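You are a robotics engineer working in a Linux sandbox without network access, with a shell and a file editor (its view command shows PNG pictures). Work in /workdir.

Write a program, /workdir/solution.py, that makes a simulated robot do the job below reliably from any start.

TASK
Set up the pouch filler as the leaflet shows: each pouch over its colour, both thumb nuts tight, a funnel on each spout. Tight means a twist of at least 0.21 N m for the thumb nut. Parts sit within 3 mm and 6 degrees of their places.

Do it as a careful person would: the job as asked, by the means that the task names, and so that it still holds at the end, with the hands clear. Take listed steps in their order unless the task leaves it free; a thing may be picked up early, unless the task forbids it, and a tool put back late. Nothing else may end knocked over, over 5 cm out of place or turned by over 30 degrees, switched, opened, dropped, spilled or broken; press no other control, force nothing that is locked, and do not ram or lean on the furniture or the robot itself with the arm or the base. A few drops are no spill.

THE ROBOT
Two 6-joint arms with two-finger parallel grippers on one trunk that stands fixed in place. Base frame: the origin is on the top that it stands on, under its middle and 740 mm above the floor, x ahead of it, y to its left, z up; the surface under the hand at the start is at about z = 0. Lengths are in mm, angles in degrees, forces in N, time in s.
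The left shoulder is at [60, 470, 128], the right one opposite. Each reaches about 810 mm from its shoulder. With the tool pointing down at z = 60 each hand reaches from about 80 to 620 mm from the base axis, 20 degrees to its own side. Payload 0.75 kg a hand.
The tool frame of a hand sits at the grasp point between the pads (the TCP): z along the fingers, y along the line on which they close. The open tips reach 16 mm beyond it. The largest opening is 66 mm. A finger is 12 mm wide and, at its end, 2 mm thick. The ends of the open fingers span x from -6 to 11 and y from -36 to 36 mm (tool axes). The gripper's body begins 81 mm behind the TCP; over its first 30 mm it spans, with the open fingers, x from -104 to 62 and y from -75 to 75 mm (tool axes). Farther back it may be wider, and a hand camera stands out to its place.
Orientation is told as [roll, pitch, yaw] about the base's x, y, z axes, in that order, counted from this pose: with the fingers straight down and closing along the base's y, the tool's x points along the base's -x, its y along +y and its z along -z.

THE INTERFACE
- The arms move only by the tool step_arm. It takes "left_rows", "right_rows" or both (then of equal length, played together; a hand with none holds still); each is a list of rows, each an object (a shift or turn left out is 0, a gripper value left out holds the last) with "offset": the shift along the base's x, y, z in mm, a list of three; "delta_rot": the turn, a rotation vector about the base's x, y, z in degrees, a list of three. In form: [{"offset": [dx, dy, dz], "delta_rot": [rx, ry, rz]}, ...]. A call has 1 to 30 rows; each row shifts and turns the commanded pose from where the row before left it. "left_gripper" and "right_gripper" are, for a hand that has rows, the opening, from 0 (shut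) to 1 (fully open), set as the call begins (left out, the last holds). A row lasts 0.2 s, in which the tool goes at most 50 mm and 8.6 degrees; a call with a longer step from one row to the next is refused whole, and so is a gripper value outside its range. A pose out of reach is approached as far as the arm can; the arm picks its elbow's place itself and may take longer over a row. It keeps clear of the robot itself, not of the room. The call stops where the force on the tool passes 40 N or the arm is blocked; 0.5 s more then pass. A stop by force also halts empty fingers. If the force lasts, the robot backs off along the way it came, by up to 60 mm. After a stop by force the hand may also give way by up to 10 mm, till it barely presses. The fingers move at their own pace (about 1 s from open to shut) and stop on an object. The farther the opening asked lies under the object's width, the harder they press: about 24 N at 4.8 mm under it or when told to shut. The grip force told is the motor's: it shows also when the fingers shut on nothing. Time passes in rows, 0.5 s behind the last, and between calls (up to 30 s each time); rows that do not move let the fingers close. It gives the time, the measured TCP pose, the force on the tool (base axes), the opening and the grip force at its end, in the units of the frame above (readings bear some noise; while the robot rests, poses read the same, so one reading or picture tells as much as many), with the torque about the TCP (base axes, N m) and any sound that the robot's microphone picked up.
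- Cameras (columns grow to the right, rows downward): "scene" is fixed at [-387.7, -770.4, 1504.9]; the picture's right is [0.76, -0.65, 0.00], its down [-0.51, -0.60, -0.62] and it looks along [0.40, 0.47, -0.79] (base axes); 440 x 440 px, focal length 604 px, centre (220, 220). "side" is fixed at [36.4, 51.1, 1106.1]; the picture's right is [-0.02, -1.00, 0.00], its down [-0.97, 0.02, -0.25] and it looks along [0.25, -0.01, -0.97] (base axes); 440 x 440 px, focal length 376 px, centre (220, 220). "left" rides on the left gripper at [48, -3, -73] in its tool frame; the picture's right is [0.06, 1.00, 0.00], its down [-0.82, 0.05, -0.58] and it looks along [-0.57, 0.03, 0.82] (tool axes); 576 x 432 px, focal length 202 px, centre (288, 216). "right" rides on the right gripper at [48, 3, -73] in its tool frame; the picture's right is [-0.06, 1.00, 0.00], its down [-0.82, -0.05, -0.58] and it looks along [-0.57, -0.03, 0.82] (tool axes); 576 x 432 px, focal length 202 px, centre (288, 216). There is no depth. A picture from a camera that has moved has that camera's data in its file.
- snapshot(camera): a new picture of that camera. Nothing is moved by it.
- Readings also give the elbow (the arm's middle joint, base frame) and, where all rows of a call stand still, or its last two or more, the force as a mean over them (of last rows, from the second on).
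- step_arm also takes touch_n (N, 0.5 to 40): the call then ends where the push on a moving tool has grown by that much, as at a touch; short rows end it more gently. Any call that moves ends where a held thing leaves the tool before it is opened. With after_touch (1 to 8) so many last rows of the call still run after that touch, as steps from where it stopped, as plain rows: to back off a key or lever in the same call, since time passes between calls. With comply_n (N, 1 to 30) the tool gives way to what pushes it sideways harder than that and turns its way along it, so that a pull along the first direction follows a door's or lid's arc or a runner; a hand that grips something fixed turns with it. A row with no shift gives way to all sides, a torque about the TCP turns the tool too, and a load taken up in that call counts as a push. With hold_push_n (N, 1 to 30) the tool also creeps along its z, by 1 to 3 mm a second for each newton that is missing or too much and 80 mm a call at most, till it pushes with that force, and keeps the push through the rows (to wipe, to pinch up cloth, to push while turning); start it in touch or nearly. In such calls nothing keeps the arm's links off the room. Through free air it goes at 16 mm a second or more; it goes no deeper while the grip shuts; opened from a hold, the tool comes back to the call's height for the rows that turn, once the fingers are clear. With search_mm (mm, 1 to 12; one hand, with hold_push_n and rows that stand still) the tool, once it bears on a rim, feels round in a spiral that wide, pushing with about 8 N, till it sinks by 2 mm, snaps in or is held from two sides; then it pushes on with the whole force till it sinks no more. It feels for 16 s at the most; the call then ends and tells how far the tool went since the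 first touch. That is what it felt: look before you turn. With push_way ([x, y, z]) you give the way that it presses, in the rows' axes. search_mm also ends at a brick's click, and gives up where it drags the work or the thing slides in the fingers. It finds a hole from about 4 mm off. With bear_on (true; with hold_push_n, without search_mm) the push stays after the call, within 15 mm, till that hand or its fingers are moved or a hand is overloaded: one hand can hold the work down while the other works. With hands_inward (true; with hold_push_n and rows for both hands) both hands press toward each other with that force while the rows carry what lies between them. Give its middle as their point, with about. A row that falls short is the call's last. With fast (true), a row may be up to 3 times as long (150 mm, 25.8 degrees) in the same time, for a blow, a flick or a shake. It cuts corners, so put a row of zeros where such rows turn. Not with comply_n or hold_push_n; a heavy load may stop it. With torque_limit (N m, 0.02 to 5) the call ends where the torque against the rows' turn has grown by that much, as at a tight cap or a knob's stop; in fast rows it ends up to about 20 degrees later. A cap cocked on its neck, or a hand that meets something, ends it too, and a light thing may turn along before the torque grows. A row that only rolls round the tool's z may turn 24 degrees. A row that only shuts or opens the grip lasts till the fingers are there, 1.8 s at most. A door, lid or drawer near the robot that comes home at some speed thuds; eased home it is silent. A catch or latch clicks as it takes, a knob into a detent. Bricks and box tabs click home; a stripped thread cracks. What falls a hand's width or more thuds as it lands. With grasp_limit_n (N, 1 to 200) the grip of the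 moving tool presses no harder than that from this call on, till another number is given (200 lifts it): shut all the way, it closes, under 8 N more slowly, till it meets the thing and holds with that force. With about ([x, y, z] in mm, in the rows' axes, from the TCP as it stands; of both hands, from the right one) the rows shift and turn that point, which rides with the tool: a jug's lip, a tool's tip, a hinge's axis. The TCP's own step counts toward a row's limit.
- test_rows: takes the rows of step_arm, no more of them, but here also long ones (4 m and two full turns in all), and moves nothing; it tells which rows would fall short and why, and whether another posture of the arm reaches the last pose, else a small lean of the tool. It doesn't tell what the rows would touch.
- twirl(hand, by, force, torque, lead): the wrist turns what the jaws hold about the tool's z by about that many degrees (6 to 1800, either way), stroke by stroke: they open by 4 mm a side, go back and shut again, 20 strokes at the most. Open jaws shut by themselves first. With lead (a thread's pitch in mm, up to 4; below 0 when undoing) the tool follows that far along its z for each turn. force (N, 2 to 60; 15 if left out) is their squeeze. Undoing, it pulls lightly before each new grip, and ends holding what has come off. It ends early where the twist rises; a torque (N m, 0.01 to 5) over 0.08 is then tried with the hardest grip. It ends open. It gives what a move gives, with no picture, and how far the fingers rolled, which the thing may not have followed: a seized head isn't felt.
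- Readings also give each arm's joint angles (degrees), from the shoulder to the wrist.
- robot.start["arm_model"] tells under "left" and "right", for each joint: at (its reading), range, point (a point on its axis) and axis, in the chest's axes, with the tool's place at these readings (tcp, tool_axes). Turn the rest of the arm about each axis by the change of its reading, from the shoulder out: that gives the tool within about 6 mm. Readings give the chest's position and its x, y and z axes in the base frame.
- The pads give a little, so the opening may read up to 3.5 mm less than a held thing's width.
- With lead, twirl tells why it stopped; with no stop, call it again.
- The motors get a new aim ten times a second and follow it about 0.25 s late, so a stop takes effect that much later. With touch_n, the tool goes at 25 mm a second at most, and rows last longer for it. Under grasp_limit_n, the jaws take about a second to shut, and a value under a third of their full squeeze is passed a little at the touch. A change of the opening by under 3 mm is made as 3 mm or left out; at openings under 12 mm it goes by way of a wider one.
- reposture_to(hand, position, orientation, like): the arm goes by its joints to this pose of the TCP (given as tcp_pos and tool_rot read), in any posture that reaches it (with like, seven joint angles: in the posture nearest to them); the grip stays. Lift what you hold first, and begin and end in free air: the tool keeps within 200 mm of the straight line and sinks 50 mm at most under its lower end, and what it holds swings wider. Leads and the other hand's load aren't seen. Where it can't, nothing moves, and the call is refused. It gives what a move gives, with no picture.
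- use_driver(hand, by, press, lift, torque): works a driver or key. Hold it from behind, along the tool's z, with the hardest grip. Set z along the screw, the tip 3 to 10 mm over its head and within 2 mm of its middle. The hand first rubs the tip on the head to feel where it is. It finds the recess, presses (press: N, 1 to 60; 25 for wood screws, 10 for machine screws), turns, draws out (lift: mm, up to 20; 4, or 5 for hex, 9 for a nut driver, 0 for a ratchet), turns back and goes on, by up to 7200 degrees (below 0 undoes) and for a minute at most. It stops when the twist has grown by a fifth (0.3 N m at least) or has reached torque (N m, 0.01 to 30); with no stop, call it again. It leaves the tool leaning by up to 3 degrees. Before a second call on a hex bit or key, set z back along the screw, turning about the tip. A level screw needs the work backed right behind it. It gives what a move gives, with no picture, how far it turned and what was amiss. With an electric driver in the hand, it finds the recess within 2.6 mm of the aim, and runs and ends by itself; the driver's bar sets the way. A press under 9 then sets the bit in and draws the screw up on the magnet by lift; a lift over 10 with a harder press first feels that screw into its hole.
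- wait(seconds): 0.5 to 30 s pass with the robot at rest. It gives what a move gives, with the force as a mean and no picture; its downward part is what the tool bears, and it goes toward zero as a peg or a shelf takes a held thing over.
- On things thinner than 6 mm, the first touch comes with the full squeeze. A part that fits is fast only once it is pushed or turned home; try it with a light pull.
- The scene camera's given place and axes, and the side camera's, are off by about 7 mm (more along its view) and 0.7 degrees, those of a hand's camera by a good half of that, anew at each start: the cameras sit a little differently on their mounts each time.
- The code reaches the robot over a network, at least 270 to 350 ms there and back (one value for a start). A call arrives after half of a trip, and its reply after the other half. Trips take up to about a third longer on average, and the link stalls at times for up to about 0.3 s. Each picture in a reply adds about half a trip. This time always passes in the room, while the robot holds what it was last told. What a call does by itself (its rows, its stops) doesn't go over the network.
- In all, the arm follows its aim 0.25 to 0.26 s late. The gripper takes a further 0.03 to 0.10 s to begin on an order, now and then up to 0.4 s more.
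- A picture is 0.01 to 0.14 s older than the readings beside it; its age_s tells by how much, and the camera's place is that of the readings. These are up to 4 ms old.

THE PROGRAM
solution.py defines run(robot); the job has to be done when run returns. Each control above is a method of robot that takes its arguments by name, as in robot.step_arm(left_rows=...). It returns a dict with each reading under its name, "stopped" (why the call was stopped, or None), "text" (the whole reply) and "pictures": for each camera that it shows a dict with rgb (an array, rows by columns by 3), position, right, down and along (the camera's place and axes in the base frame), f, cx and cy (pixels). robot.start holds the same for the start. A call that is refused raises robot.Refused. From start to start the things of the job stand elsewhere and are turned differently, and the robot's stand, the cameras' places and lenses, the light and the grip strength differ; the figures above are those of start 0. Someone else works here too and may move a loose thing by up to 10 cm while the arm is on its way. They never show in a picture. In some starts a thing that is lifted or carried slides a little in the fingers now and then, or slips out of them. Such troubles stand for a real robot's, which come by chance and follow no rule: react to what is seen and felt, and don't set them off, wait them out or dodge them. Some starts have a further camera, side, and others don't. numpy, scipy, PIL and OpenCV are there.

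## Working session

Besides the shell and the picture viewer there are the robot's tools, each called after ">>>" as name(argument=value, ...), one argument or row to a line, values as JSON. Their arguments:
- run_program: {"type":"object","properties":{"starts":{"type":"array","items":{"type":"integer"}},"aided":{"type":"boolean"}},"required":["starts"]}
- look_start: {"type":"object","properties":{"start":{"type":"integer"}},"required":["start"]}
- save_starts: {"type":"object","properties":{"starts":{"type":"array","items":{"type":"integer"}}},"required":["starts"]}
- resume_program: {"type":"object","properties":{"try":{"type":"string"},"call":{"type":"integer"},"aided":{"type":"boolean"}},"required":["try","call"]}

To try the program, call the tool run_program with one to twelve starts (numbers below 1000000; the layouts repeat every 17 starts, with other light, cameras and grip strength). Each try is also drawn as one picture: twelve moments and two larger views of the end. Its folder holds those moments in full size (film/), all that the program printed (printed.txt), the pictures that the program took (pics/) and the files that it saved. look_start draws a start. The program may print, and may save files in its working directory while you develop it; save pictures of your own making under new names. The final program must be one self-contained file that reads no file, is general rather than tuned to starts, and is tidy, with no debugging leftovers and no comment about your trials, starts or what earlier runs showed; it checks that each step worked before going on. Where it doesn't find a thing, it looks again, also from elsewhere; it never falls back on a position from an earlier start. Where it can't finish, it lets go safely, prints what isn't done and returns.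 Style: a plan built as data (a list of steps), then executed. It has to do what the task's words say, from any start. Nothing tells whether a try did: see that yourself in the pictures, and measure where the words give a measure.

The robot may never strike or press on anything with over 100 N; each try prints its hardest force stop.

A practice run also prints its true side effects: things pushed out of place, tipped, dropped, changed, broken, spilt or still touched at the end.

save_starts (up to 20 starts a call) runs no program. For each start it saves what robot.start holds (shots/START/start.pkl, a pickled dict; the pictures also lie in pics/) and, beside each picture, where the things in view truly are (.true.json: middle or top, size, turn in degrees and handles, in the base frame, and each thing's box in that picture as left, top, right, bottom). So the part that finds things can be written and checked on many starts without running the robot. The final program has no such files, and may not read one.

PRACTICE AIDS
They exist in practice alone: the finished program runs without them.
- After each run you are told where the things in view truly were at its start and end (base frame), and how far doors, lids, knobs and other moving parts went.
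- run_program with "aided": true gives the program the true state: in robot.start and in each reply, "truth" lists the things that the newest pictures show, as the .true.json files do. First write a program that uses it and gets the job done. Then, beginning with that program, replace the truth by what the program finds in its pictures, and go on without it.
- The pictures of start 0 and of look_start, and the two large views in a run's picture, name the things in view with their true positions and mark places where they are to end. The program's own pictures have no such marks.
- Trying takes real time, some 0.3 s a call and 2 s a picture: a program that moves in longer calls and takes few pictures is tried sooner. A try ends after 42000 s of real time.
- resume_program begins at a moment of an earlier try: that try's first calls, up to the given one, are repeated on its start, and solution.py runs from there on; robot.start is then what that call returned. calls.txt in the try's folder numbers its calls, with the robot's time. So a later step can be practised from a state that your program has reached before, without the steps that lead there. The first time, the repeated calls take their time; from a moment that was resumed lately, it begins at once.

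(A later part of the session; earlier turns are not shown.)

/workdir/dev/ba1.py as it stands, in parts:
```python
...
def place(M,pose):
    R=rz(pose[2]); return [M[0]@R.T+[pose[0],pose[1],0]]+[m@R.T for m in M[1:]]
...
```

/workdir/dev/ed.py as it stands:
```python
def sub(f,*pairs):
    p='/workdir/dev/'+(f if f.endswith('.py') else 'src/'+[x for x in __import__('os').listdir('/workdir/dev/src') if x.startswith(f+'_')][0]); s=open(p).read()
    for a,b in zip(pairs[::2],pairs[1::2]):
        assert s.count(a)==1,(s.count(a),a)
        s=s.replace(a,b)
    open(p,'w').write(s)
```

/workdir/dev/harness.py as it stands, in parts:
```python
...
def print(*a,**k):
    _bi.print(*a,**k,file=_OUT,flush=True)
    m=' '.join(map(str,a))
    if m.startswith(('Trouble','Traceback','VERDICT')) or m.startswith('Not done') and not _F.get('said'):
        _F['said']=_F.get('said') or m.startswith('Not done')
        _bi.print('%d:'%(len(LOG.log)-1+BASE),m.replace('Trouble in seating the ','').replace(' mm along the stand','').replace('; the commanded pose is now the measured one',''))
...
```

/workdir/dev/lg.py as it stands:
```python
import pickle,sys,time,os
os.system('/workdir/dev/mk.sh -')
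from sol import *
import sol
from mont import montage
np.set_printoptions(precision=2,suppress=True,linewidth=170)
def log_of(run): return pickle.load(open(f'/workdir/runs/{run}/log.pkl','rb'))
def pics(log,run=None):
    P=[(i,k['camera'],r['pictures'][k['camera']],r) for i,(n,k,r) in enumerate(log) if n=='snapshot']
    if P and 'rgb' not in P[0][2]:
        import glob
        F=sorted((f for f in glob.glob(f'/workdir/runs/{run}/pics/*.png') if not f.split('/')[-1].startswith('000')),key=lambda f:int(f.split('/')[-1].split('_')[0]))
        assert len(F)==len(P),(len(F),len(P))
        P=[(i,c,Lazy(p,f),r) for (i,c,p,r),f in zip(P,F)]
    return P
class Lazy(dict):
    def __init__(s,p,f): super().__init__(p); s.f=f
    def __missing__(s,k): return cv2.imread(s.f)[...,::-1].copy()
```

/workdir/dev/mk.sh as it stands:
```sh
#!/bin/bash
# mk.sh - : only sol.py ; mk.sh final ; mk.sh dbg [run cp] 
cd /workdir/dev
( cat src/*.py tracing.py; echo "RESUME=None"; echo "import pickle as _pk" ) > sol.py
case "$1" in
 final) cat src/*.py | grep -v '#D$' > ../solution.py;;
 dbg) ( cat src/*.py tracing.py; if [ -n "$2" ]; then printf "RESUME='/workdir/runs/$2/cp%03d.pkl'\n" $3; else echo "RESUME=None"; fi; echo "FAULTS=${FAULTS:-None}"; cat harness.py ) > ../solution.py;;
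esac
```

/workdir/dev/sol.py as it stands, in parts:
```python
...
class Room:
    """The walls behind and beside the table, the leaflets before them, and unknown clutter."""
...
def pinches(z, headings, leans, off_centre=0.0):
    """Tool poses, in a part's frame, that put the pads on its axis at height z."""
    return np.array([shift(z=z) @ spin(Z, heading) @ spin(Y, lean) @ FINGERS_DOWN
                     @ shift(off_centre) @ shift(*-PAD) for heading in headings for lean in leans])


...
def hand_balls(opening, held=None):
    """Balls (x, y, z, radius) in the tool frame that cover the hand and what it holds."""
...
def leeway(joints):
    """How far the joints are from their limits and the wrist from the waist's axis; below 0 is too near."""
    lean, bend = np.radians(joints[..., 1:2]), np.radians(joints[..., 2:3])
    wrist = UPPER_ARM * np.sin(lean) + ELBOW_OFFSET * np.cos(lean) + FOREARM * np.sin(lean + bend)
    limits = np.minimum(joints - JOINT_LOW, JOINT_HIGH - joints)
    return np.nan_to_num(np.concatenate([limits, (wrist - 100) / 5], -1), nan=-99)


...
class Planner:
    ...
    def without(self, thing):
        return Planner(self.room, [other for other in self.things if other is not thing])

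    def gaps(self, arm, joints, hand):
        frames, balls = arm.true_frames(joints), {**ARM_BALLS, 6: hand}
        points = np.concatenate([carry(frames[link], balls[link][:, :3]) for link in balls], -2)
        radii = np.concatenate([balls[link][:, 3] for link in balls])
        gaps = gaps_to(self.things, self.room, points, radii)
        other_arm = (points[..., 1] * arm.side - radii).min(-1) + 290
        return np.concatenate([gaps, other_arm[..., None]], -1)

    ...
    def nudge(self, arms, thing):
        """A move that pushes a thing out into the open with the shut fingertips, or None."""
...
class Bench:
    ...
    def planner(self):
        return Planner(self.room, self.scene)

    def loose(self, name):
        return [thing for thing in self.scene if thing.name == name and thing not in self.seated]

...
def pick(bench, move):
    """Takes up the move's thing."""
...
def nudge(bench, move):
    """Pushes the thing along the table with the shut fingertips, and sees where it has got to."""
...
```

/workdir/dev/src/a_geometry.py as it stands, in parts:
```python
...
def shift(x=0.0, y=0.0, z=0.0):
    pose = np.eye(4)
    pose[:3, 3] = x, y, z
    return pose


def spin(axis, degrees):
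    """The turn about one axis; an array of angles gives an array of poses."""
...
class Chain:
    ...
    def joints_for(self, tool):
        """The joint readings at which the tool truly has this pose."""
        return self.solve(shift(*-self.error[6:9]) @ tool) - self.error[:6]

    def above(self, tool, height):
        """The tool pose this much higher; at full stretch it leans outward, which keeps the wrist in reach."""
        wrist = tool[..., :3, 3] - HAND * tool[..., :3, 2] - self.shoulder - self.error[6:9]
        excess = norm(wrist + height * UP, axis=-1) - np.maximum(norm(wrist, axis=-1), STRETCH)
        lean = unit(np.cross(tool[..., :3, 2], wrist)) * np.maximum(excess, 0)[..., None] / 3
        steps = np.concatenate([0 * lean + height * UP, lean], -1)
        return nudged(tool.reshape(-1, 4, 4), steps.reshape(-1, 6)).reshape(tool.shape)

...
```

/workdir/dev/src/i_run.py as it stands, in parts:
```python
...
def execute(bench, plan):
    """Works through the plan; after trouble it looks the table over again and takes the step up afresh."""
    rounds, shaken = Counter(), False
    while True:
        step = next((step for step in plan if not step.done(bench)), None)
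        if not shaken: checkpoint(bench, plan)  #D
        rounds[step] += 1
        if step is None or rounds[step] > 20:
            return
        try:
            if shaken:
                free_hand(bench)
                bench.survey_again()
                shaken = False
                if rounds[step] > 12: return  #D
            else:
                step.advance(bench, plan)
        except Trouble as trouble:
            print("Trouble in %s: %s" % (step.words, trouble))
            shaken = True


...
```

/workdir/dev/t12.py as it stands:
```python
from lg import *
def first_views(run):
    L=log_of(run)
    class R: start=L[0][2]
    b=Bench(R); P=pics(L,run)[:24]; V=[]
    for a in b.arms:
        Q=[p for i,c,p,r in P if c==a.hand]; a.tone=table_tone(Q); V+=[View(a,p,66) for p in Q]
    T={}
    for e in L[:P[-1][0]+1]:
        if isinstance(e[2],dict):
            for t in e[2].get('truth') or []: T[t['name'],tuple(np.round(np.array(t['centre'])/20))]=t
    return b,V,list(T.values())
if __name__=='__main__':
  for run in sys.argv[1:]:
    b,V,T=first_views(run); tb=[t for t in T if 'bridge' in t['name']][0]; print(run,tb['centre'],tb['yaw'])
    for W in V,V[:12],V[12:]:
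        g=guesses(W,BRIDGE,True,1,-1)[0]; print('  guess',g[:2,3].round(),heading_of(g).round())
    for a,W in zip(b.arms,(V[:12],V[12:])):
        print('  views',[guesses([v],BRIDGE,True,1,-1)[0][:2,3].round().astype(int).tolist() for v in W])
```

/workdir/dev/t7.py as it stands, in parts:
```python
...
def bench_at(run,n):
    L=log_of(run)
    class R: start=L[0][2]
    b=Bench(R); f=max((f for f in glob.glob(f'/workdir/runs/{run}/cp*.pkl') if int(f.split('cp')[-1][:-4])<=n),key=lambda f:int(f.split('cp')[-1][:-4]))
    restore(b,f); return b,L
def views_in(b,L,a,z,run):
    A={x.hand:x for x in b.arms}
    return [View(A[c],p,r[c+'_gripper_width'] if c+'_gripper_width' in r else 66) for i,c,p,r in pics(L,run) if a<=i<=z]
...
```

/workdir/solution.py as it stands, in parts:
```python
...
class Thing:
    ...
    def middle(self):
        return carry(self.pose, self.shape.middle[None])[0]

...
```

```bash
cd /workdir/dev; cat > t21.py <<'E'
from t7 import *
from t12 import first_views
run='023_start60'
b,L=bench_at(run,924); V=views_in(b,L,0,53,run); R=Room(V)
b.scene=[t for t in b.scene if t.name!='leaflet']+R.leaflets
t=b.loose('nut')[0]; t.pose=shift(567,-134,0)@spin(Z,8); P=b.planner.without(t); a=b.arms[1]
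for z in 12,15:
 for op in 46,38:
  print('z',z,'open',op)
  for h in 0,45,180,225,315,135:
    row=[]
    for lean in range(-60,61,10):
        tool=t.pose@spin(Z,h)@pinches(z,[22.5],[lean])[0]; j=np.array([a.joints_for(a.above(tool,k)) for k in (0,18,36,55)])
        if not leeway(j).min()>0: continue
        g=P.gaps(a,j,hand_balls(op)).min(0); row.append('%d:t%.0f w%.0f l%.0f,%.0f'%(lean,g[0],g[1],g[-3],g[-2]))
    print(h+30,row)
m=b.planner.nudge(b.arms,t); print(m.cost,m.pick.round(2),m.place[:3,3],P.gaps(a,a.joints_for(m.pick),hand_balls(0)).round())
E
python t21.py
```

```text
z 12 open 46
30 ['-40:t5 w55 l-2,6', '-30:t6 w69 l-3,5', '-20:t6 w76 l-4,3', '-10:t7 w59 l-2,-9']
75 ['-60:t2 w-33 l-30,20', '-50:t5 w-3 l-25,20', '-40:t5 w23 l-22,20', '-30:t6 w44 l-18,20', '-20:t6 w69 l-7,19', '-10:t7 w51 l-5,17']
210 []
255 ['10:t7 w39 l-7,18', '20:t7 w27 l-16,20', '30:t6 w10 l-22,20', '40:t6 w2 l-25,19', '50:t-5 w-9 l-29,19', '60:t-31 w-39 l-34,20']
345 ['-60:t2 w69 l15,-7', '-50:t5 w77 l15,-7', '-40:t5 w77 l14,-6', '-30:t6 w73 l13,-6', '-20:t6 w65 l10,-8', '-10:t7 w48 l1,-11']
165 ['10:t7 w53 l10,-8', '20:t7 w67 l11,-6', '30:t6 w74 l11,-7', '40:t6 w77 l12,-7', '50:t-5 w77 l13,-7', '60:t-31 w65 l14,-7']
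z 12 open 38
30 ['-40:t5 w55 l-1,9', '-30:t6 w69 l-0,7', '-20:t6 w76 l-2,6', '-10:t7 w59 l-1,-9']
75 ['-60:t2 w-33 l-26,21', '-50:t5 w-3 l-22,21', '-40:t5 w23 l-19,21', '-30:t6 w44 l-17,21', '-20:t6 w69 l-7,20', '-10:t7 w51 l-5,17']
210 []
255 ['10:t7 w39 l-7,19', '20:t7 w27 l-15,21', '30:t6 w10 l-19,21', '40:t6 w2 l-22,20', '50:t-5 w-9 l-26,20', '60:t-31 w-39 l-31,21']
345 ['-60:t2 w69 l16,-6', '-50:t5 w77 l15,-5', '-40:t5 w77 l14,-5', '-30:t6 w73 l13,-5', '-20:t6 w65 l12,-7', '-10:t7 w48 l1,-7']
165 ['10:t7 w53 l12,-8', '20:t7 w67 l13,-5', '30:t6 w74 l14,-3', '40:t6 w77 l15,-3', '50:t-5 w77 l16,-4', '60:t-31 w65 l17,-5']
z 15 open 46
30 ['-40:t8 w58 l-0,6', '-30:t9 w71 l-1,6', '-20:t9 w78 l-2,5', '-10:t10 w59 l-2,-7']
75 ['-60:t5 w-30 l-28,20', '-50:t8 w0 l-24,20', '-40:t8 w26 l-21,20', '-30:t9 w47 l-18,20', '-20:t9 w69 l-6,19', '-10:t10 w51 l-5,17']
210 []
255 ['10:t10 w39 l-6,19', '20:t10 w27 l-16,20', '30:t9 w10 l-20,20', '40:t9 w2 l-23,19', '50:t-2 w-6 l-27,19', '60:t-28 w-36 l-32,20']
345 ['-60:t5 w71 l15,-7', '-50:t8 w78 l16,-7', '-40:t8 w78 l15,-6', '-30:t9 w74 l15,-5', '-20:t9 w66 l12,-6', '-10:t10 w48 l1,-10']
165 ['10:t10 w53 l10,-7', '20:t10 w68 l11,-6', '30:t9 w75 l12,-7', '40:t9 w78 l14,-7', '50:t-2 w77 l15,-7', '60:t-28 w67 l16,-7']
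z 15 open 38
30 ['-40:t8 w58 l1,9', '-30:t9 w71 l1,7', '-20:t9 w78 l-1,6', '-10:t10 w59 l1,-7']
75 ['-60:t5 w-30 l-25,21', '-50:t8 w0 l-20,21', '-40:t8 w26 l-17,21', '-30:t9 w47 l-16,21', '-20:t9 w69 l-5,20', '-10:t10 w51 l-5,17']
210 []
255 ['10:t10 w39 l-6,19', '20:t10 w27 l-15,21', '30:t9 w10 l-17,21', '40:t9 w2 l-20,20', '50:t-2 w-6 l-24,20', '60:t-28 w-36 l-29,21']
345 ['-60:t5 w71 l17,-5', '-50:t8 w78 l17,-4', '-40:t8 w78 l16,-3', '-30:t9 w74 l14,-3', '-20:t9 w66 l12,-5', '-10:t10 w48 l1,-7']
165 ['10:t10 w53 l12,-6', '20:t10 w68 l14,-3', '30:t9 w75 l15,-3', '40:t9 w78 l16,-3', '50:t-2 w77 l17,-4', '60:t-28 w67 l17,-4']
3.0802701671214936 [[  -0.81   -0.5     0.3   574.24]
 [  -0.47    0.87    0.17 -129.82]
 [  -0.34    0.     -0.94   40.46]
 [   0.      0.      0.      1.  ]] [ 496.3  -174.82   31.46] [ 22.  76.  90.  68. 409. 220. 162. 104. 447. 616. 365. 577. 344.  89. 274.  18.  13. 367.]
```

```bash
cd /workdir/dev; python - <<'E'
from ed import sub
sub('e','''        free = (gaps > np.minimum(gaps[0] - 2, 3)).all((0, 2))
''','''        free = (gaps > np.minimum(gaps[0] - 2, 3)).all((0, 2)) & (ways[:, X] >= min(100 - thing.middle[X], 0))
''')
E
sed -i 's/if rounds\[step\] > 12: return  #D/if rounds[step] > 14: return  #D/' src/i_run.py
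./mk.sh dbg; python -c "import ast;ast.parse(open('../solution.py').read())"; tail -3 ../solution.py | cut -c1-100; grep -n "^FAULTS" ../solution.py; df -h /workdir | tail -1
```

```text
    except Exception: print('Traceback',_tb.format_exc()[-900:])
    finally: _pk.dump(r.log,open('log.pkl','wb'))
    print('VERDICT',verdict(r.truth),'cpu %.0f'%(_time.process_time()-t0))
2008:FAULTS=None
/dev/vda        252G  5.9G   76G   8% /
```

>>> run_program(
  starts=[77,94,75,68,79,69,70,71,72,73,74,76],
  aided=true,
)

```text
start 77: the program ran to its end; ended at 1911 s after 984 calls; force stops 0; side effects: none; picture: runs/024_start77/film.png
truly, at the start (base frame, mm): filling stand middle [357.0, 128.0, 71.0], turned -88.0 degrees; pouch rack middle [291.0, 465.0, 20.0], turned -88.0 degrees; blue bridge middle [205.0, 44.0, 5.0], turned -101.0 degrees; empty kale pouch middle [210.0, -212.0, 60.0], turned 10.0 degrees; small funnel middle [576.0, 389.0, 28.0], turned -97.0 degrees; empty kale pouch middle [469.0, -230.0, 60.0], turned -170.0 degrees; small funnel middle [556.0, 520.0, 28.0], turned 27.0 degrees; empty carrot pouch middle [335.0, -237.0, 60.0], turned -121.0 degrees; small funnel middle [108.0, 281.0, 28.0], turned -17.0 degrees; empty carrot pouch middle [454.0, -146.0, 60.0], turned 30.0 degrees; small funnel middle [410.0, 561.0, 28.0], turned -16.0 degrees; thumb nut middle [479.0, -7.0, 10.0], turned 152.0 degrees; thumb nut middle [566.0, -140.0, 10.0], turned -80.0 degrees; auger middle [288.0, -360.0, 49.0], turned -90.0 degrees; pusher middle [398.0, -355.0, 39.0], turned -90.0 degrees; leaflet middle [645.0, 107.0, 133.0], turned -91.0 degrees
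truly, at the end (base frame, mm): filling stand middle [357.0, 128.0, 71.0], turned -88.0 degrees; pouch rack middle [357.0, 128.0, 28.0], turned -89.0 degrees; blue bridge middle [358.0, 128.0, 124.0], turned -88.0 degrees; empty kale pouch middle [357.0, 158.0, 72.0], turned 4.0 degrees; small funnel middle [354.0, 213.0, 148.0], turned -119.0 degrees; empty kale pouch middle [353.0, 214.0, 72.0], turned 2.0 degrees; small funnel middle [358.0, 100.0, 148.0], turned 69.0 degrees; empty carrot pouch middle [359.0, 43.0, 72.0], turned 2.0 degrees; small funnel middle [356.0, 157.0, 148.0], turned 108.0 degrees; empty carrot pouch middle [357.0, 100.0, 72.0], turned 3.0 degrees; small funnel middle [360.0, 42.0, 148.0], turned 97.0 degrees; thumb nut middle [353.0, 278.0, 139.0], turned 81.0 degrees; thumb nut middle [361.0, -22.0, 139.0], turned -56.0 degrees; auger middle [288.0, -360.0, 49.0], turned -90.0 degrees; pusher middle [398.0, -355.0, 39.0], turned -90.0 degrees; wiper cage middle [283.0, -475.0, 36.0], turned -90.0 degrees
147: kale at +86: a pose is out of reach
662: VERDICT nudge nut [-90.   0.  -9.] [([566.0, -140.0, 10.0], 0)] [([481.0, -141.0, 10.0], 0)]
984: VERDICT r0.0 b1.0 p1.8y2 f0.4 p1.2 f0.5 p1.1 f0.5 p1.1 f0.6 n1.2 n1.2 cpu 124

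start 94: the program ran to its end; ended at 2313 s after 1176 calls; force stops 0; side effects: none; picture: runs/024_start94/film.png
truly, at the start (base frame, mm): filling stand middle [357.0, 128.0, 71.0], turned -88.0 degrees; pouch rack middle [291.0, 465.0, 20.0], turned -88.0 degrees; blue bridge middle [205.0, 44.0, 5.0], turned -101.0 degrees; empty kale pouch middle [210.0, -212.0, 60.0], turned 10.0 degrees; small funnel middle [576.0, 389.0, 28.0], turned -97.0 degrees; empty kale pouch middle [469.0, -230.0, 60.0], turned -170.0 degrees; small funnel middle [555.0, 520.0, 28.0], turned 27.0 degrees; empty carrot pouch middle [335.0, -237.0, 60.0], turned -121.0 degrees; small funnel middle [108.0, 281.0, 28.0], turned -17.0 degrees; empty carrot pouch middle [454.0, -146.0, 60.0], turned 30.0 degrees; small funnel middle [410.0, 561.0, 28.0], turned -16.0 degrees; thumb nut middle [479.0, -7.0, 10.0], turned 152.0 degrees; thumb nut middle [566.0, -140.0, 10.0], turned -80.0 degrees; funnel holder middle [448.0, 395.0, 7.0], turned -90.0 degrees; leaflet middle [645.0, 107.0, 133.0], turned -91.0 degrees; pusher middle [398.0, -355.0, 39.0], turned -90.0 degrees
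truly, at the end (base frame, mm): filling stand middle [357.0, 128.0, 71.0], turned -88.0 degrees; pouch rack middle [358.0, 128.0, 28.0], turned -89.0 degrees; blue bridge middle [357.0, 128.0, 124.0], turned 92.0 degrees; empty kale pouch middle [355.0, 214.0, 72.0], turned -180.0 degrees; small funnel middle [354.0, 213.0, 148.0], turned -75.0 degrees; empty kale pouch middle [356.0, 156.0, 72.0], turned -176.0 degrees; small funnel middle [357.0, 99.0, 148.0], turned 169.0 degrees; empty carrot pouch middle [359.0, 42.0, 72.0], turned 4.0 degrees; small funnel middle [355.0, 156.0, 148.0], turned 116.0 degrees; empty carrot pouch middle [358.0, 99.0, 72.0], turned 3.0 degrees; small funnel middle [359.0, 43.0, 148.0], turned 97.0 degrees; thumb nut middle [353.0, 278.0, 139.0], turned -55.0 degrees; thumb nut middle [361.0, -22.0, 140.0], turned -68.0 degrees; auger middle [288.0, -360.0, 49.0], turned -90.0 degrees; pusher middle [398.0, -355.0, 39.0], turned -90.0 degrees; wiper cage middle [283.0, -475.0, 36.0], turned -90.0 degrees
91: rack at +0: the rack is no longer where it was seen
387: bridge at +0: stopped in row 6 (left hand): the held thing left the tool
708: VERDICT nudge nut [-78. -45.  -9.] [([566.0, -140.0, 10.0], 0)] [([488.0, -187.0, 10.0], 0)]
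1056: Trouble in checking the finished filler: a part has left its seat
1176: VERDICT r1.0 b0.0 p1.1y-2 f0.4 p0.5y2 f1.1 p1.1y2 f1.1 p0.5 f1.1 n1.2 n1.6 cpu 163

start 75: the program ran to its end; ended at 1913 s after 1114 calls; force stops 0; side effects: none; picture: runs/024_start75/film.png
truly, at the start (base frame, mm): filling stand middle [357.0, -5.0, 71.0], turned -90.0 degrees; pouch rack middle [300.0, 328.0, 20.0], turned -95.0 degrees; blue bridge middle [200.0, 23.0, 5.0], turned -109.0 degrees; empty kale pouch middle [465.0, -243.0, 60.0], turned -59.0 degrees; small funnel middle [472.0, 161.0, 28.0], turned 12.0 degrees; empty kale pouch middle [311.0, -312.0, 60.0], turned -8.0 degrees; small funnel middle [582.0, 378.0, 28.0], turned -72.0 degrees; empty carrot pouch middle [334.0, -382.0, 60.0], turned 173.0 degrees; small funnel middle [107.0, 244.0, 28.0], turned 56.0 degrees; empty carrot pouch middle [139.0, -246.0, 60.0], turned 97.0 degrees; small funnel middle [454.0, 437.0, 28.0], turned -85.0 degrees; thumb nut middle [474.0, 73.0, 10.0], turned 165.0 degrees; thumb nut middle [432.0, -337.0, 10.0], turned -40.0 degrees; auger middle [288.0, -460.0, 49.0], turned -90.0 degrees; pusher middle [398.0, -455.0, 39.0], turned -90.0 degrees; funnel holder middle [448.0, 295.0, 7.0], turned -90.0 degrees
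truly, at the end (base frame, mm): filling stand middle [357.0, -5.0, 71.0], turned -90.0 degrees; pouch rack middle [358.0, -5.0, 28.0], turned 90.0 degrees; blue bridge middle [356.0, 54.0, 131.0], turned -88.0 degrees; empty kale pouch middle [359.0, 81.0, 72.0], turned 1.0 degrees; small funnel middle [472.0, 161.0, 28.0], turned 12.0 degrees; empty kale pouch middle [359.0, 24.0, 72.0], turned -178.0 degrees; small funnel middle [582.0, 378.0, 28.0], turned -72.0 degrees; empty carrot pouch middle [348.0, -65.0, 83.0], turned 16.0 degrees; small funnel middle [107.0, 244.0, 28.0], turned 56.0 degrees; empty carrot pouch middle [358.0, -27.0, 73.0], turned -179.0 degrees; small funnel middle [454.0, 437.0, 28.0], turned -85.0 degrees; thumb nut middle [150.0, 141.0, 10.0], turned 75.0 degrees; thumb nut middle [432.0, -337.0, 10.0], turned -40.0 degrees; auger middle [288.0, -460.0, 49.0], turned -90.0 degrees; pusher middle [398.0, -455.0, 39.0], turned -90.0 degrees; beaker middle [488.0, -465.0, 50.0], turned -90.0 degrees
1114: Not done: seating the bridge at +0
1114: VERDICT r1.0 b59.4y2t4 p2.1 f184.7 p2.1y2 f391.8 p29.2y16t45 f321.9 p6.7t9 f388.5 n243.9 n235.4 cpu 82

start 68: the program ran to its end; ended at 1483 s after 788 calls; force stops 0; side effects: none; picture: runs/024_start68/film.png
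truly, at the start (base frame, mm): filling stand middle [368.0, 49.0, 71.0], turned -89.0 degrees; pouch rack middle [294.0, 376.0, 20.0], turned -96.0 degrees; blue bridge middle [245.0, 27.0, 5.0], turned -89.0 degrees; empty kale pouch middle [123.0, 65.0, 60.0], turned 16.0 degrees; small funnel middle [459.0, 458.0, 28.0], turned 87.0 degrees; empty kale pouch middle [454.0, -312.0, 60.0], turned -89.0 degrees; small funnel middle [671.0, 290.0, 28.0], turned -48.0 degrees; empty carrot pouch middle [150.0, -305.0, 60.0], turned 144.0 degrees; small funnel middle [146.0, 266.0, 28.0], turned -176.0 degrees; empty carrot pouch middle [335.0, -224.0, 60.0], turned -176.0 degrees; small funnel middle [618.0, 440.0, 28.0], turned -162.0 degrees; thumb nut middle [171.0, 170.0, 10.0], turned -46.0 degrees; thumb nut middle [477.0, 207.0, 10.0], turned 76.0 degrees; funnel holder middle [448.0, 345.0, 7.0], turned -90.0 degrees; leaflet middle [611.0, 10.0, 133.0], turned -90.0 degrees; auger middle [288.0, -410.0, 49.0], turned -90.0 degrees
truly, at the end (base frame, mm): filling stand middle [368.0, 49.0, 71.0], turned -89.0 degrees; pouch rack middle [369.0, 49.0, 28.0], turned -89.0 degrees; blue bridge middle [369.0, 49.0, 124.0], turned 91.0 degrees; empty kale pouch middle [367.0, 134.0, 72.0], turned 2.0 degrees; small funnel middle [370.0, 20.0, 148.0], turned -71.0 degrees; empty kale pouch middle [369.0, 78.0, 72.0], turned 2.0 degrees; small funnel middle [367.0, 134.0, 148.0], turned -73.0 degrees; empty carrot pouch middle [371.0, -37.0, 72.0], turned -179.0 degrees; small funnel middle [372.0, -37.0, 148.0], turned -92.0 degrees; empty carrot pouch middle [370.0, 20.0, 72.0], turned -176.0 degrees; small funnel middle [369.0, 77.0, 148.0], turned -159.0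 degrees; thumb nut middle [365.0, 199.0, 139.0], turned 77.0 degrees; thumb nut middle [372.0, -101.0, 139.0], turned -159.0 degrees; auger middle [288.0, -410.0, 49.0], turned -90.0 degrees; pusher middle [398.0, -405.0, 39.0], turned -90.0 degrees; wiper cage middle [283.0, -525.0, 36.0], turned -90.0 degrees
788: VERDICT r1.0 b1.0 p0.7 f1.6 p1.6 f0.7 p1.6 f2.6 p1.6y3 f1.6 n0.4 n1.4 cpu 71

start 79: the program ran to its end; ended at 1691 s after 869 calls; force stops 0; side effects: none; picture: runs/024_start79/film.png
truly, at the start (base frame, mm): filling stand middle [378.0, -10.0, 71.0], turned -86.0 degrees; pouch rack middle [203.0, 280.0, 20.0], turned -13.0 degrees; blue bridge middle [240.0, -12.0, 5.0], turned -91.0 degrees; empty kale pouch middle [128.0, -131.0, 60.0], turned 117.0 degrees; small funnel middle [326.0, 458.0, 28.0], turned 52.0 degrees; empty kale pouch middle [334.0, -260.0, 60.0], turned 8.0 degrees; small funnel middle [630.0, 289.0, 28.0], turned 50.0 degrees; empty carrot pouch middle [114.0, -345.0, 60.0], turned -179.0 degrees; small funnel middle [406.0, 253.0, 33.0], turned -90.0 degrees; empty carrot pouch middle [444.0, -294.0, 60.0], turned -156.0 degrees; small funnel middle [417.0, 430.0, 28.0], turned -121.0 degrees; thumb nut middle [495.0, 143.0, 10.0], turned -144.0 degrees; thumb nut middle [137.0, 74.0, 10.0], turned -57.0 degrees; funnel holder middle [448.0, 295.0, 7.0], turned -90.0 degrees; auger middle [288.0, -460.0, 49.0], turned -90.0 degrees; leaflet middle [646.0, -9.0, 133.0], turned -90.0 degrees
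truly, at the end (base frame, mm): filling stand middle [378.0, -11.0, 71.0], turned -86.0 degrees; pouch rack middle [378.0, -10.0, 28.0], turned -86.0 degrees; blue bridge middle [377.0, -10.0, 124.0], turned -86.0 degrees; empty kale pouch middle [372.0, 76.0, 72.0], turned -176.0 degrees; small funnel middle [376.0, 19.0, 148.0], turned -29.0 degrees; empty kale pouch middle [376.0, 18.0, 72.0], turned 1.0 degrees; small funnel middle [379.0, -39.0, 148.0], turned 44.0 degrees; empty carrot pouch middle [383.0, -96.0, 72.0], turned 6.0 degrees; small funnel middle [383.0, -95.0, 148.0], turned -71.0 degrees; empty carrot pouch middle [380.0, -39.0, 72.0], turned -177.0 degrees; small funnel middle [371.0, 75.0, 148.0], turned 68.0 degrees; thumb nut middle [369.0, 139.0, 139.0], turned 172.0 degrees; thumb nut middle [388.0, -160.0, 139.0], turned 115.0 degrees; auger middle [288.0, -460.0, 49.0], turned -90.0 degrees; pusher middle [398.0, -455.0, 39.0], turned -90.0 degrees; beaker middle [488.0, -465.0, 50.0], turned -90.0 degrees
632: funnel at -28: stopped in row 7 (left hand): the held thing left the tool
869: VERDICT r1.0 b1.4 p1.7 f1.6 p0.6y-3 f1.1 p1.0y2 f1.6 p0.4 f1.3 n1.5 n0.8 cpu 82

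start 69: the program ran to its end; ended at 1673 s after 844 calls; force stops 0; side effects: none; picture: runs/024_start69/film.png
truly, at the start (base frame, mm): filling stand middle [357.0, -5.0, 71.0], turned -90.0 degrees; pouch rack middle [297.0, 315.0, 20.0], turned -92.0 degrees; blue bridge middle [206.0, -5.0, 5.0], turned -79.0 degrees; empty kale pouch middle [259.0, -309.0, 60.0], turned -158.0 degrees; small funnel middle [445.0, 446.0, 28.0], turned 30.0 degrees; empty kale pouch middle [470.0, -381.0, 60.0], turned 15.0 degrees; small funnel middle [482.0, 288.0, 33.0], turned -93.0 degrees; empty carrot pouch middle [365.0, -354.0, 60.0], turned 109.0 degrees; small funnel middle [167.0, 259.0, 28.0], turned -150.0 degrees; empty carrot pouch middle [469.0, -183.0, 60.0], turned 93.0 degrees; small funnel middle [607.0, 242.0, 28.0], turned 135.0 degrees; thumb nut middle [467.0, -68.0, 10.0], turned 38.0 degrees; thumb nut middle [482.0, 69.0, 10.0], turned -58.0 degrees; funnel holder middle [438.0, 248.0, 7.0], turned -93.0 degrees; pusher middle [398.0, -455.0, 39.0], turned -90.0 degrees; leaflet middle [634.0, -31.0, 133.0], turned -88.0 degrees
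truly, at the end (base frame, mm): filling stand middle [357.0, -5.0, 71.0], turned -90.0 degrees; pouch rack middle [358.0, -5.0, 28.0], turned -90.0 degrees; blue bridge middle [359.0, -5.0, 124.0], turned -90.0 degrees; empty kale pouch middle [359.0, 80.0, 72.0], turned -180.0 degrees; small funnel middle [359.0, -90.0, 148.0], turned -48.0 degrees; empty kale pouch middle [359.0, 23.0, 72.0], turned -179.0 degrees; small funnel middle [358.0, -34.0, 148.0], turned 133.0 degrees; empty carrot pouch middle [359.0, -90.0, 72.0], turned -179.0 degrees; small funnel middle [360.0, 24.0, 148.0], turned 44.0 degrees; empty carrot pouch middle [359.0, -34.0, 72.0], turned -180.0 degrees; small funnel middle [359.0, 80.0, 148.0], turned 107.0 degrees; thumb nut middle [358.0, -155.0, 139.0], turned 109.0 degrees; thumb nut middle [358.0, 145.0, 139.0], turned 111.0 degrees; auger middle [288.0, -460.0, 49.0], turned -90.0 degrees; pusher middle [398.0, -455.0, 39.0], turned -90.0 degrees; beaker middle [488.0, -465.0, 50.0], turned -90.0 degrees
57: rack at +0: the nut is no longer where it was seen
844: VERDICT r1.0 b2.0 p2.1 f2.1 p2.1 f1.1 p2.1 f3.0 p2.1 f2.1 n1.0 n1.0 cpu 93

start 70: the program ran to its end; ended at 3347 s after 1528 calls; force stops 0; side effects: pf nut0 on the floor; picture: runs/024_start70/film.png
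truly, at the start (base frame, mm): filling stand middle [369.0, -7.0, 71.0], turned -88.0 degrees; pouch rack middle [283.0, 312.0, 20.0], turned -84.0 degrees; blue bridge middle [256.0, -23.0, 5.0], turned -92.0 degrees; empty kale pouch middle [122.0, -85.0, 60.0], turned 122.0 degrees; small funnel middle [168.0, 194.0, 28.0], turned -93.0 degrees; empty kale pouch middle [236.0, -330.0, 60.0], turned -133.0 degrees; small funnel middle [419.0, 426.0, 28.0], turned -38.0 degrees; empty carrot pouch middle [412.0, -323.0, 60.0], turned 55.0 degrees; small funnel middle [377.0, 198.0, 21.0], turned 155.0 degrees; empty carrot pouch middle [453.0, -232.0, 60.0], turned -175.0 degrees; small funnel middle [493.0, 155.0, 28.0], turned 53.0 degrees; thumb nut middle [108.0, 16.0, 10.0], turned -15.0 degrees; thumb nut middle [486.0, -20.0, 10.0], turned 127.0 degrees; funnel holder middle [461.0, 293.0, 7.0], turned -94.0 degrees; leaflet middle [642.0, -5.0, 133.0], turned -90.0 degrees; pusher middle [398.0, -455.0, 39.0], turned -90.0 degrees
truly, at the end (base frame, mm): filling stand middle [369.0, -7.0, 71.0], turned -88.0 degrees; pouch rack middle [369.0, -7.0, 28.0], turned 92.0 degrees; blue bridge middle [369.0, -6.0, 124.0], turned -88.0 degrees; empty kale pouch middle [368.0, 78.0, 72.0], turned -178.0 degrees; small funnel middle [168.0, 194.0, 28.0], turned -93.0 degrees; empty kale pouch middle [368.0, 21.0, 72.0], turned 3.0 degrees; small funnel middle [419.0, 426.0, 28.0], turned -38.0 degrees; empty carrot pouch middle [371.0, -93.0, 72.0], turned 1.0 degrees; small funnel middle [378.0, 198.0, 21.0], turned 155.0 degrees; empty carrot pouch middle [370.0, -35.0, 72.0], turned -178.0 degrees; small funnel middle [493.0, 155.0, 28.0], turned 53.0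 degrees; thumb nut middle [-85.0, 442.0, -727.0], turned -19.0 degrees; thumb nut middle [366.0, 143.0, 139.0], turned -116.0 degrees; pusher middle [398.0, -455.0, 39.0], turned -90.0 degrees; auger middle [288.0, -460.0, 49.0], turned -90.0 degrees; beaker middle [488.0, -465.0, 50.0], turned -90.0 degrees
374: bridge at +0: stopped in row 14 (right hand): the held thing left the tool
542: bridge at +0: stopped in row 5 (right hand): the held thing left the tool
812: nut at -150: no loose nut was found
899: nut at -150: no loose nut was found
988: nut at -150: no loose nut was found
1077: nut at -150: no loose nut was found
1166: nut at -150: no loose nut was found
1255: nut at -150: no loose nut was found
1344: nut at -150: no loose nut was found
1433: nut at -150: no loose nut was found
1528: Not done: seating the nut at -150
1528: VERDICT r0.0 b1.0 p2.0 f258.8 p0.5 f371.5 p1.1 f174.8t72 p0.5 f190.7 n1020.2t45 n2.2 cpu 361

start 71: the program ran to its end; ended at 1980 s after 1017 calls; force stops 0; side effects: none; picture: runs/024_start71/film.png
truly, at the start (base frame, mm): filling stand middle [353.0, -15.0, 71.0], turned -90.0 degrees; pouch rack middle [232.0, 346.0, 20.0], turned 60.0 degrees; blue bridge middle [242.0, -5.0, 5.0], turned -90.0 degrees; empty kale pouch middle [149.0, -266.0, 60.0], turned -13.0 degrees; small funnel middle [380.0, 434.0, 28.0], turned 95.0 degrees; empty kale pouch middle [452.0, -287.0, 60.0], turned 97.0 degrees; small funnel middle [524.0, 395.0, 28.0], turned -95.0 degrees; empty carrot pouch middle [297.0, -310.0, 60.0], turned -97.0 degrees; small funnel middle [388.0, 220.0, 33.0], turned -92.0 degrees; empty carrot pouch middle [464.0, -94.0, 60.0], turned -93.0 degrees; small funnel middle [474.0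, 122.0, 28.0], turned -65.0 degrees; thumb nut middle [499.0, 50.0, 10.0], turned 49.0 degrees; thumb nut middle [141.0, -85.0, 10.0], turned 157.0 degrees; funnel holder middle [431.0, 260.0, 7.0], turned -92.0 degrees; auger middle [288.0, -460.0, 49.0], turned -90.0 degrees; pusher middle [398.0, -455.0, 39.0], turned -90.0 degrees
truly, at the end (base frame, mm): filling stand middle [353.0, -15.0, 71.0], turned -90.0 degrees; pouch rack middle [354.0, -15.0, 28.0], turned -90.0 degrees; blue bridge middle [353.0, -16.0, 124.0], turned 90.0 degrees; empty kale pouch middle [352.0, 14.0, 72.0], turned 0.0 degrees; small funnel middle [352.0, 70.0, 148.0], turned 167.0 degrees; empty kale pouch middle [353.0, 71.0, 72.0], turned -178.0 degrees; small funnel middle [352.0, -102.0, 148.0], turned 100.0 degrees; empty carrot pouch middle [353.0, -44.0, 72.0], turned -1.0 degrees; small funnel middle [352.0, 13.0, 148.0], turned -122.0 degrees; empty carrot pouch middle [353.0, -101.0, 72.0], turned 179.0 degrees; small funnel middle [352.0, -44.0, 148.0], turned -17.0 degrees; thumb nut middle [353.0, -165.0, 139.0], turned 65.0 degrees; thumb nut middle [354.0, 135.0, 139.0], turned -153.0 degrees; auger middle [288.0, -460.0, 49.0], turned -90.0 degrees; pusher middle [398.0, -455.0, 39.0], turned -90.0 degrees; beaker middle [488.0, -465.0, 50.0], turned -90.0 degrees
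782: funnel at -28: the funnel is no longer where it was seen
1017: VERDICT r1.0 b1.0 p1.1 f1.1 p0.5y2 f1.8 p0.5 f1.1 p0.5 f1.1 n0.0 n1.0 cpu 113

start 72: the program ran to its end; ended at 1894 s after 958 calls; force stops 0; side effects: none; picture: runs/024_start72/film.png
truly, at the start (base frame, mm): filling stand middle [357.0, -5.0, 71.0], turned -90.0 degrees; pouch rack middle [133.0, 301.0, 20.0], turned -159.0 degrees; blue bridge middle [240.0, -5.0, 5.0], turned -90.0 degrees; empty kale pouch middle [187.0, -330.0, 60.0], turned -78.0 degrees; small funnel middle [482.0, 198.0, 28.0], turned 79.0 degrees; empty kale pouch middle [346.0, -321.0, 60.0], turned -21.0 degrees; small funnel middle [329.0, 235.0, 28.0], turned -176.0 degrees; empty carrot pouch middle [126.0, -40.0, 60.0], turned -150.0 degrees; small funnel middle [412.0, 278.0, 33.0], turned -90.0 degrees; empty carrot pouch middle [485.0, -140.0, 60.0], turned 5.0 degrees; small funnel middle [592.0, 274.0, 28.0], turned 163.0 degrees; thumb nut middle [443.0, -305.0, 10.0], turned 118.0 degrees; thumb nut middle [439.0, -218.0, 10.0], turned 60.0 degrees; pusher middle [398.0, -455.0, 39.0], turned -90.0 degrees; auger middle [288.0, -460.0, 49.0], turned -90.0 degrees; funnel holder middle [454.0, 321.0, 7.0], turned -90.0 degrees
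truly, at the end (base frame, mm): filling stand middle [357.0, -5.0, 71.0], turned -90.0 degrees; pouch rack middle [358.0, -5.0, 28.0], turned 90.0 degrees; blue bridge middle [358.0, -4.0, 124.0], turned -90.0 degrees; empty kale pouch middle [358.0, 23.0, 72.0], turned -179.0 degrees; small funnel middle [359.0, 24.0, 148.0], turned 100.0 degrees; empty kale pouch middle [358.0, 81.0, 72.0], turned 1.0 degrees; small funnel middle [358.0, 82.0, 148.0], turned -153.0 degrees; empty carrot pouch middle [359.0, -89.0, 72.0], turned -1.0 degrees; small funnel middle [358.0, -33.0, 148.0], turned -57.0 degrees; empty carrot pouch middle [358.0, -33.0, 72.0], turned -1.0 degrees; small funnel middle [359.0, -90.0, 148.0], turned 152.0 degrees; thumb nut middle [358.0, -155.0, 139.0], turned 151.0 degrees; thumb nut middle [357.0, 145.0, 139.0], turned -114.0 degrees; auger middle [288.0, -460.0, 49.0], turned -90.0 degrees; pusher middle [398.0, -455.0, 39.0], turned -90.0 degrees; beaker middle [488.0, -465.0, 50.0], turned -90.0 degrees
385: bridge at +0: stopped in row 6 (left hand): the held thing left the tool
958: VERDICT r1.0 b1.4 p1.1 f2.1 p1.1 f1.8 p2.5 f1.1 p1.1 f2.1 n1.0 n0.0 cpu 156

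start 73: the program ran to its end; ended at 2439 s after 1237 calls; force stops 1, the hardest at 46 N; side effects: none; picture: runs/024_start73/film.png
truly, at the start (base frame, mm): filling stand middle [351.0, 10.0, 71.0], turned -91.0 degrees; pouch rack middle [283.0, 389.0, 20.0], turned -89.0 degrees; blue bridge middle [218.0, -38.0, 5.0], turned -92.0 degrees; empty kale pouch middle [398.0, -283.0, 60.0], turned -127.0 degrees; small funnel middle [615.0, 355.0, 28.0], turned 132.0 degrees; empty kale pouch middle [271.0, -354.0, 60.0], turned -42.0 degrees; small funnel middle [622.0, 256.0, 28.0], turned -19.0 degrees; empty carrot pouch middle [488.0, -174.0, 60.0], turned -67.0 degrees; small funnel middle [82.0, 117.0, 28.0], turned -114.0 degrees; empty carrot pouch middle [499.0, -315.0, 60.0], turned 85.0 degrees; small funnel middle [466.0, 388.0, 28.0], turned 84.0 degrees; thumb nut middle [506.0, 136.0, 10.0], turned -144.0 degrees; thumb nut middle [480.0, -15.0, 10.0], turned -117.0 degrees; funnel holder middle [445.0, 302.0, 7.0], turned -88.0 degrees; pusher middle [398.0, -455.0, 39.0], turned -90.0 degrees; auger middle [288.0, -460.0, 49.0], turned -90.0 degrees
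truly, at the end (base frame, mm): filling stand middle [351.0, 10.0, 71.0], turned -91.0 degrees; pouch rack middle [352.0, 10.0, 28.0], turned -91.0 degrees; blue bridge middle [352.0, 10.0, 124.0], turned -91.0 degrees; empty kale pouch middle [353.0, 95.0, 72.0], turned -179.0 degrees; small funnel middle [352.0, -18.0, 148.0], turned 89.0 degrees; empty kale pouch middle [353.0, 39.0, 72.0], turned 175.0 degrees; small funnel middle [354.0, 95.0, 148.0], turned -31.0 degrees; empty carrot pouch middle [352.0, -18.0, 72.0], turned -2.0 degrees; small funnel middle [350.0, -76.0, 148.0], turned -19.0 degrees; empty carrot pouch middle [350.0, -76.0, 72.0], turned -1.0 degrees; small funnel middle [353.0, 38.0, 148.0], turned -24.0 degrees; thumb nut middle [354.0, 160.0, 139.0], turned 150.0 degrees; thumb nut middle [349.0, -140.0, 139.0], turned -56.0 degrees; auger middle [288.0, -460.0, 49.0], turned -90.0 degrees; pusher middle [398.0, -455.0, 39.0], turned -90.0 degrees; beaker middle [488.0, -465.0, 50.0], turned -90.0 degrees
234: carrot at -28: stopped in row 13 (right hand): the held thing left the tool
482: VERDICT nudge carrot [  0. -99.   0.] [([490.0, -14.0, 15.0], 99)] [([486.0, -81.0, 15.0], 99)]
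554: carrot at -86: stopped in row 2 (right hand): the force on the tool passed its limit at 46 N (the readings are from after the stop)
726: bridge at +0: stopped in row 9 (left hand): the held thing left the tool
1237: VERDICT r1.0 b1.0 p0.7y2 f1.6 p1.6y-4 f1.6 p1.6 f0.7 p0.7 f1.6 n0.4 n0.6 cpu 256

start 74: the program ran to its end; ended at 1531 s after 809 calls; force stops 0; side effects: none; picture: runs/024_start74/film.png
truly, at the start (base frame, mm): filling stand middle [359.0, 12.0, 71.0], turned -93.0 degrees; pouch rack middle [309.0, 373.0, 20.0], turned -90.0 degrees; blue bridge middle [235.0, 46.0, 5.0], turned -92.0 degrees; empty kale pouch middle [188.0, -231.0, 60.0], turned 58.0 degrees; small funnel middle [80.0, 214.0, 28.0], turned 125.0 degrees; empty kale pouch middle [460.0, -364.0, 60.0], turned 61.0 degrees; small funnel middle [418.0, 489.0, 28.0], turned -136.0 degrees; empty carrot pouch middle [422.0, -251.0, 60.0], turned 89.0 degrees; small funnel middle [531.0, 444.0, 28.0], turned -174.0 degrees; empty carrot pouch middle [313.0, -229.0, 60.0], turned -140.0 degrees; small funnel middle [602.0, 255.0, 28.0], turned -41.0 degrees; thumb nut middle [468.0, 169.0, 10.0], turned -174.0 degrees; thumb nut middle [471.0, -159.0, 10.0], turned -177.0 degrees; funnel holder middle [448.0, 295.0, 7.0], turned -90.0 degrees; leaflet middle [641.0, -18.0, 133.0], turned -91.0 degrees; pusher middle [398.0, -455.0, 39.0], turned -90.0 degrees
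truly, at the end (base frame, mm): filling stand middle [359.0, 11.0, 71.0], turned -93.0 degrees; pouch rack middle [360.0, 11.0, 28.0], turned -93.0 degrees; blue bridge middle [360.0, 12.0, 124.0], turned -93.0 degrees; empty kale pouch middle [364.0, 97.0, 72.0], turned 179.0 degrees; small funnel middle [362.0, 40.0, 148.0], turned -115.0 degrees; empty kale pouch middle [362.0, 40.0, 72.0], turned 180.0 degrees; small funnel middle [360.0, -17.0, 148.0], turned -14.0 degrees; empty carrot pouch middle [356.0, -75.0, 72.0], turned -3.0 degrees; small funnel middle [365.0, 97.0, 148.0], turned -165.0 degrees; empty carrot pouch middle [359.0, -17.0, 72.0], turned 178.0 degrees; small funnel middle [356.0, -74.0, 148.0], turned -12.0 degrees; thumb nut middle [367.0, 161.0, 139.0], turned 74.0 degrees; thumb nut middle [352.0, -138.0, 139.0], turned 66.0 degrees; auger middle [288.0, -460.0, 49.0], turned -90.0 degrees; pusher middle [398.0, -455.0, 39.0], turned -90.0 degrees; beaker middle [488.0, -465.0, 50.0], turned -90.0 degrees
809: VERDICT r1.0 b1.4 p0.8y2 f1.6 p1.6y3 f2.5 p1.6 f1.6 p1.6 f1.5 n0.3 n1.2 cpu 49

start 76: the program ran to its end; ended at 1826 s after 850 calls; force stops 0; side effects: none; picture: runs/024_start76/film.png
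truly, at the start (base frame, mm): filling stand middle [302.0, 16.0, 71.0], turned -89.0 degrees; pouch rack middle [236.0, 445.0, 20.0], turned -85.0 degrees; blue bridge middle [190.0, -5.0, 5.0], turned -90.0 degrees; empty kale pouch middle [305.0, -257.0, 60.0], turned -172.0 degrees; small funnel middle [544.0, 256.0, 28.0], turned 94.0 degrees; empty kale pouch middle [383.0, -363.0, 60.0], turned 92.0 degrees; small funnel middle [545.0, 340.0, 28.0], turned -95.0 degrees; empty carrot pouch middle [276.0, -349.0, 60.0], turned 12.0 degrees; small funnel middle [310.0, 262.0, 28.0], turned -89.0 degrees; empty carrot pouch middle [424.0, -197.0, 60.0], turned 124.0 degrees; small funnel middle [392.0, 497.0, 28.0], turned -42.0 degrees; thumb nut middle [119.0, -71.0, 10.0], turned 145.0 degrees; thumb nut middle [421.0, 151.0, 10.0], turned 46.0 degrees; funnel holder middle [398.0, 295.0, 7.0], turned -90.0 degrees; leaflet middle [585.0, -14.0, 133.0], turned -88.0 degrees; pusher middle [348.0, -455.0, 39.0], turned -90.0 degrees
truly, at the end (base frame, mm): filling stand middle [302.0, 16.0, 71.0], turned -89.0 degrees; pouch rack middle [303.0, 16.0, 28.0], turned -89.0 degrees; blue bridge middle [116.0, 145.0, 5.0], turned -90.0 degrees; empty kale pouch middle [301.0, 103.0, 72.0], turned -180.0 degrees; small funnel middle [544.0, 256.0, 28.0], turned 94.0 degrees; empty kale pouch middle [303.0, 46.0, 72.0], turned -178.0 degrees; small funnel middle [545.0, 340.0, 28.0], turned -95.0 degrees; empty carrot pouch middle [320.0, -453.0, 15.0], turned -134.0 degrees; small funnel middle [310.0, 262.0, 28.0], turned -89.0 degrees; empty carrot pouch middle [303.0, -11.0, 72.0], turned -179.0 degrees; small funnel middle [392.0, 497.0, 28.0], turned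 -42.0 degrees; thumb nut middle [119.0, -71.0, 10.0], turned 145.0 degrees; thumb nut middle [421.0, 151.0, 10.0], turned 46.0 degrees; pusher middle [379.0, -476.0, 39.0], turned -90.0 degrees; beaker middle [438.0, -465.0, 50.0], turned -90.0 degrees; auger middle [237.0, -467.0, 49.0], turned -93.0 degrees
277: carrot at -86: stopped in row 13 (right hand): the held thing left the tool
430: VERDICT nudge carrot [ -0. -54.   0.] [([253.0, -381.0, 15.0], 99)] [([288.0, -412.0, 15.0], 99)]
512: VERDICT nudge carrot [ 27. -47.   0.] [([288.0, -412.0, 15.0], 99)] [([320.0, -453.0, 15.0], 99)]
512: carrot at -86: no way to take the carrot was found
567: carrot at -86: no way to take the carrot was found
622: carrot at -86: no way to take the carrot was found
677: carrot at -86: no way to take the carrot was found
732: carrot at -86: no way to take the carrot was found
787: carrot at -86: no way to take the carrot was found
850: Not done: seating the carrot at -86
850: VERDICT r1.0 b255.7 p1.6 f312.4 p2.1 f362.0 p388.1y45t99 f200.6 p1.6 f423.3 n234.7 n177.9 cpu 328
```

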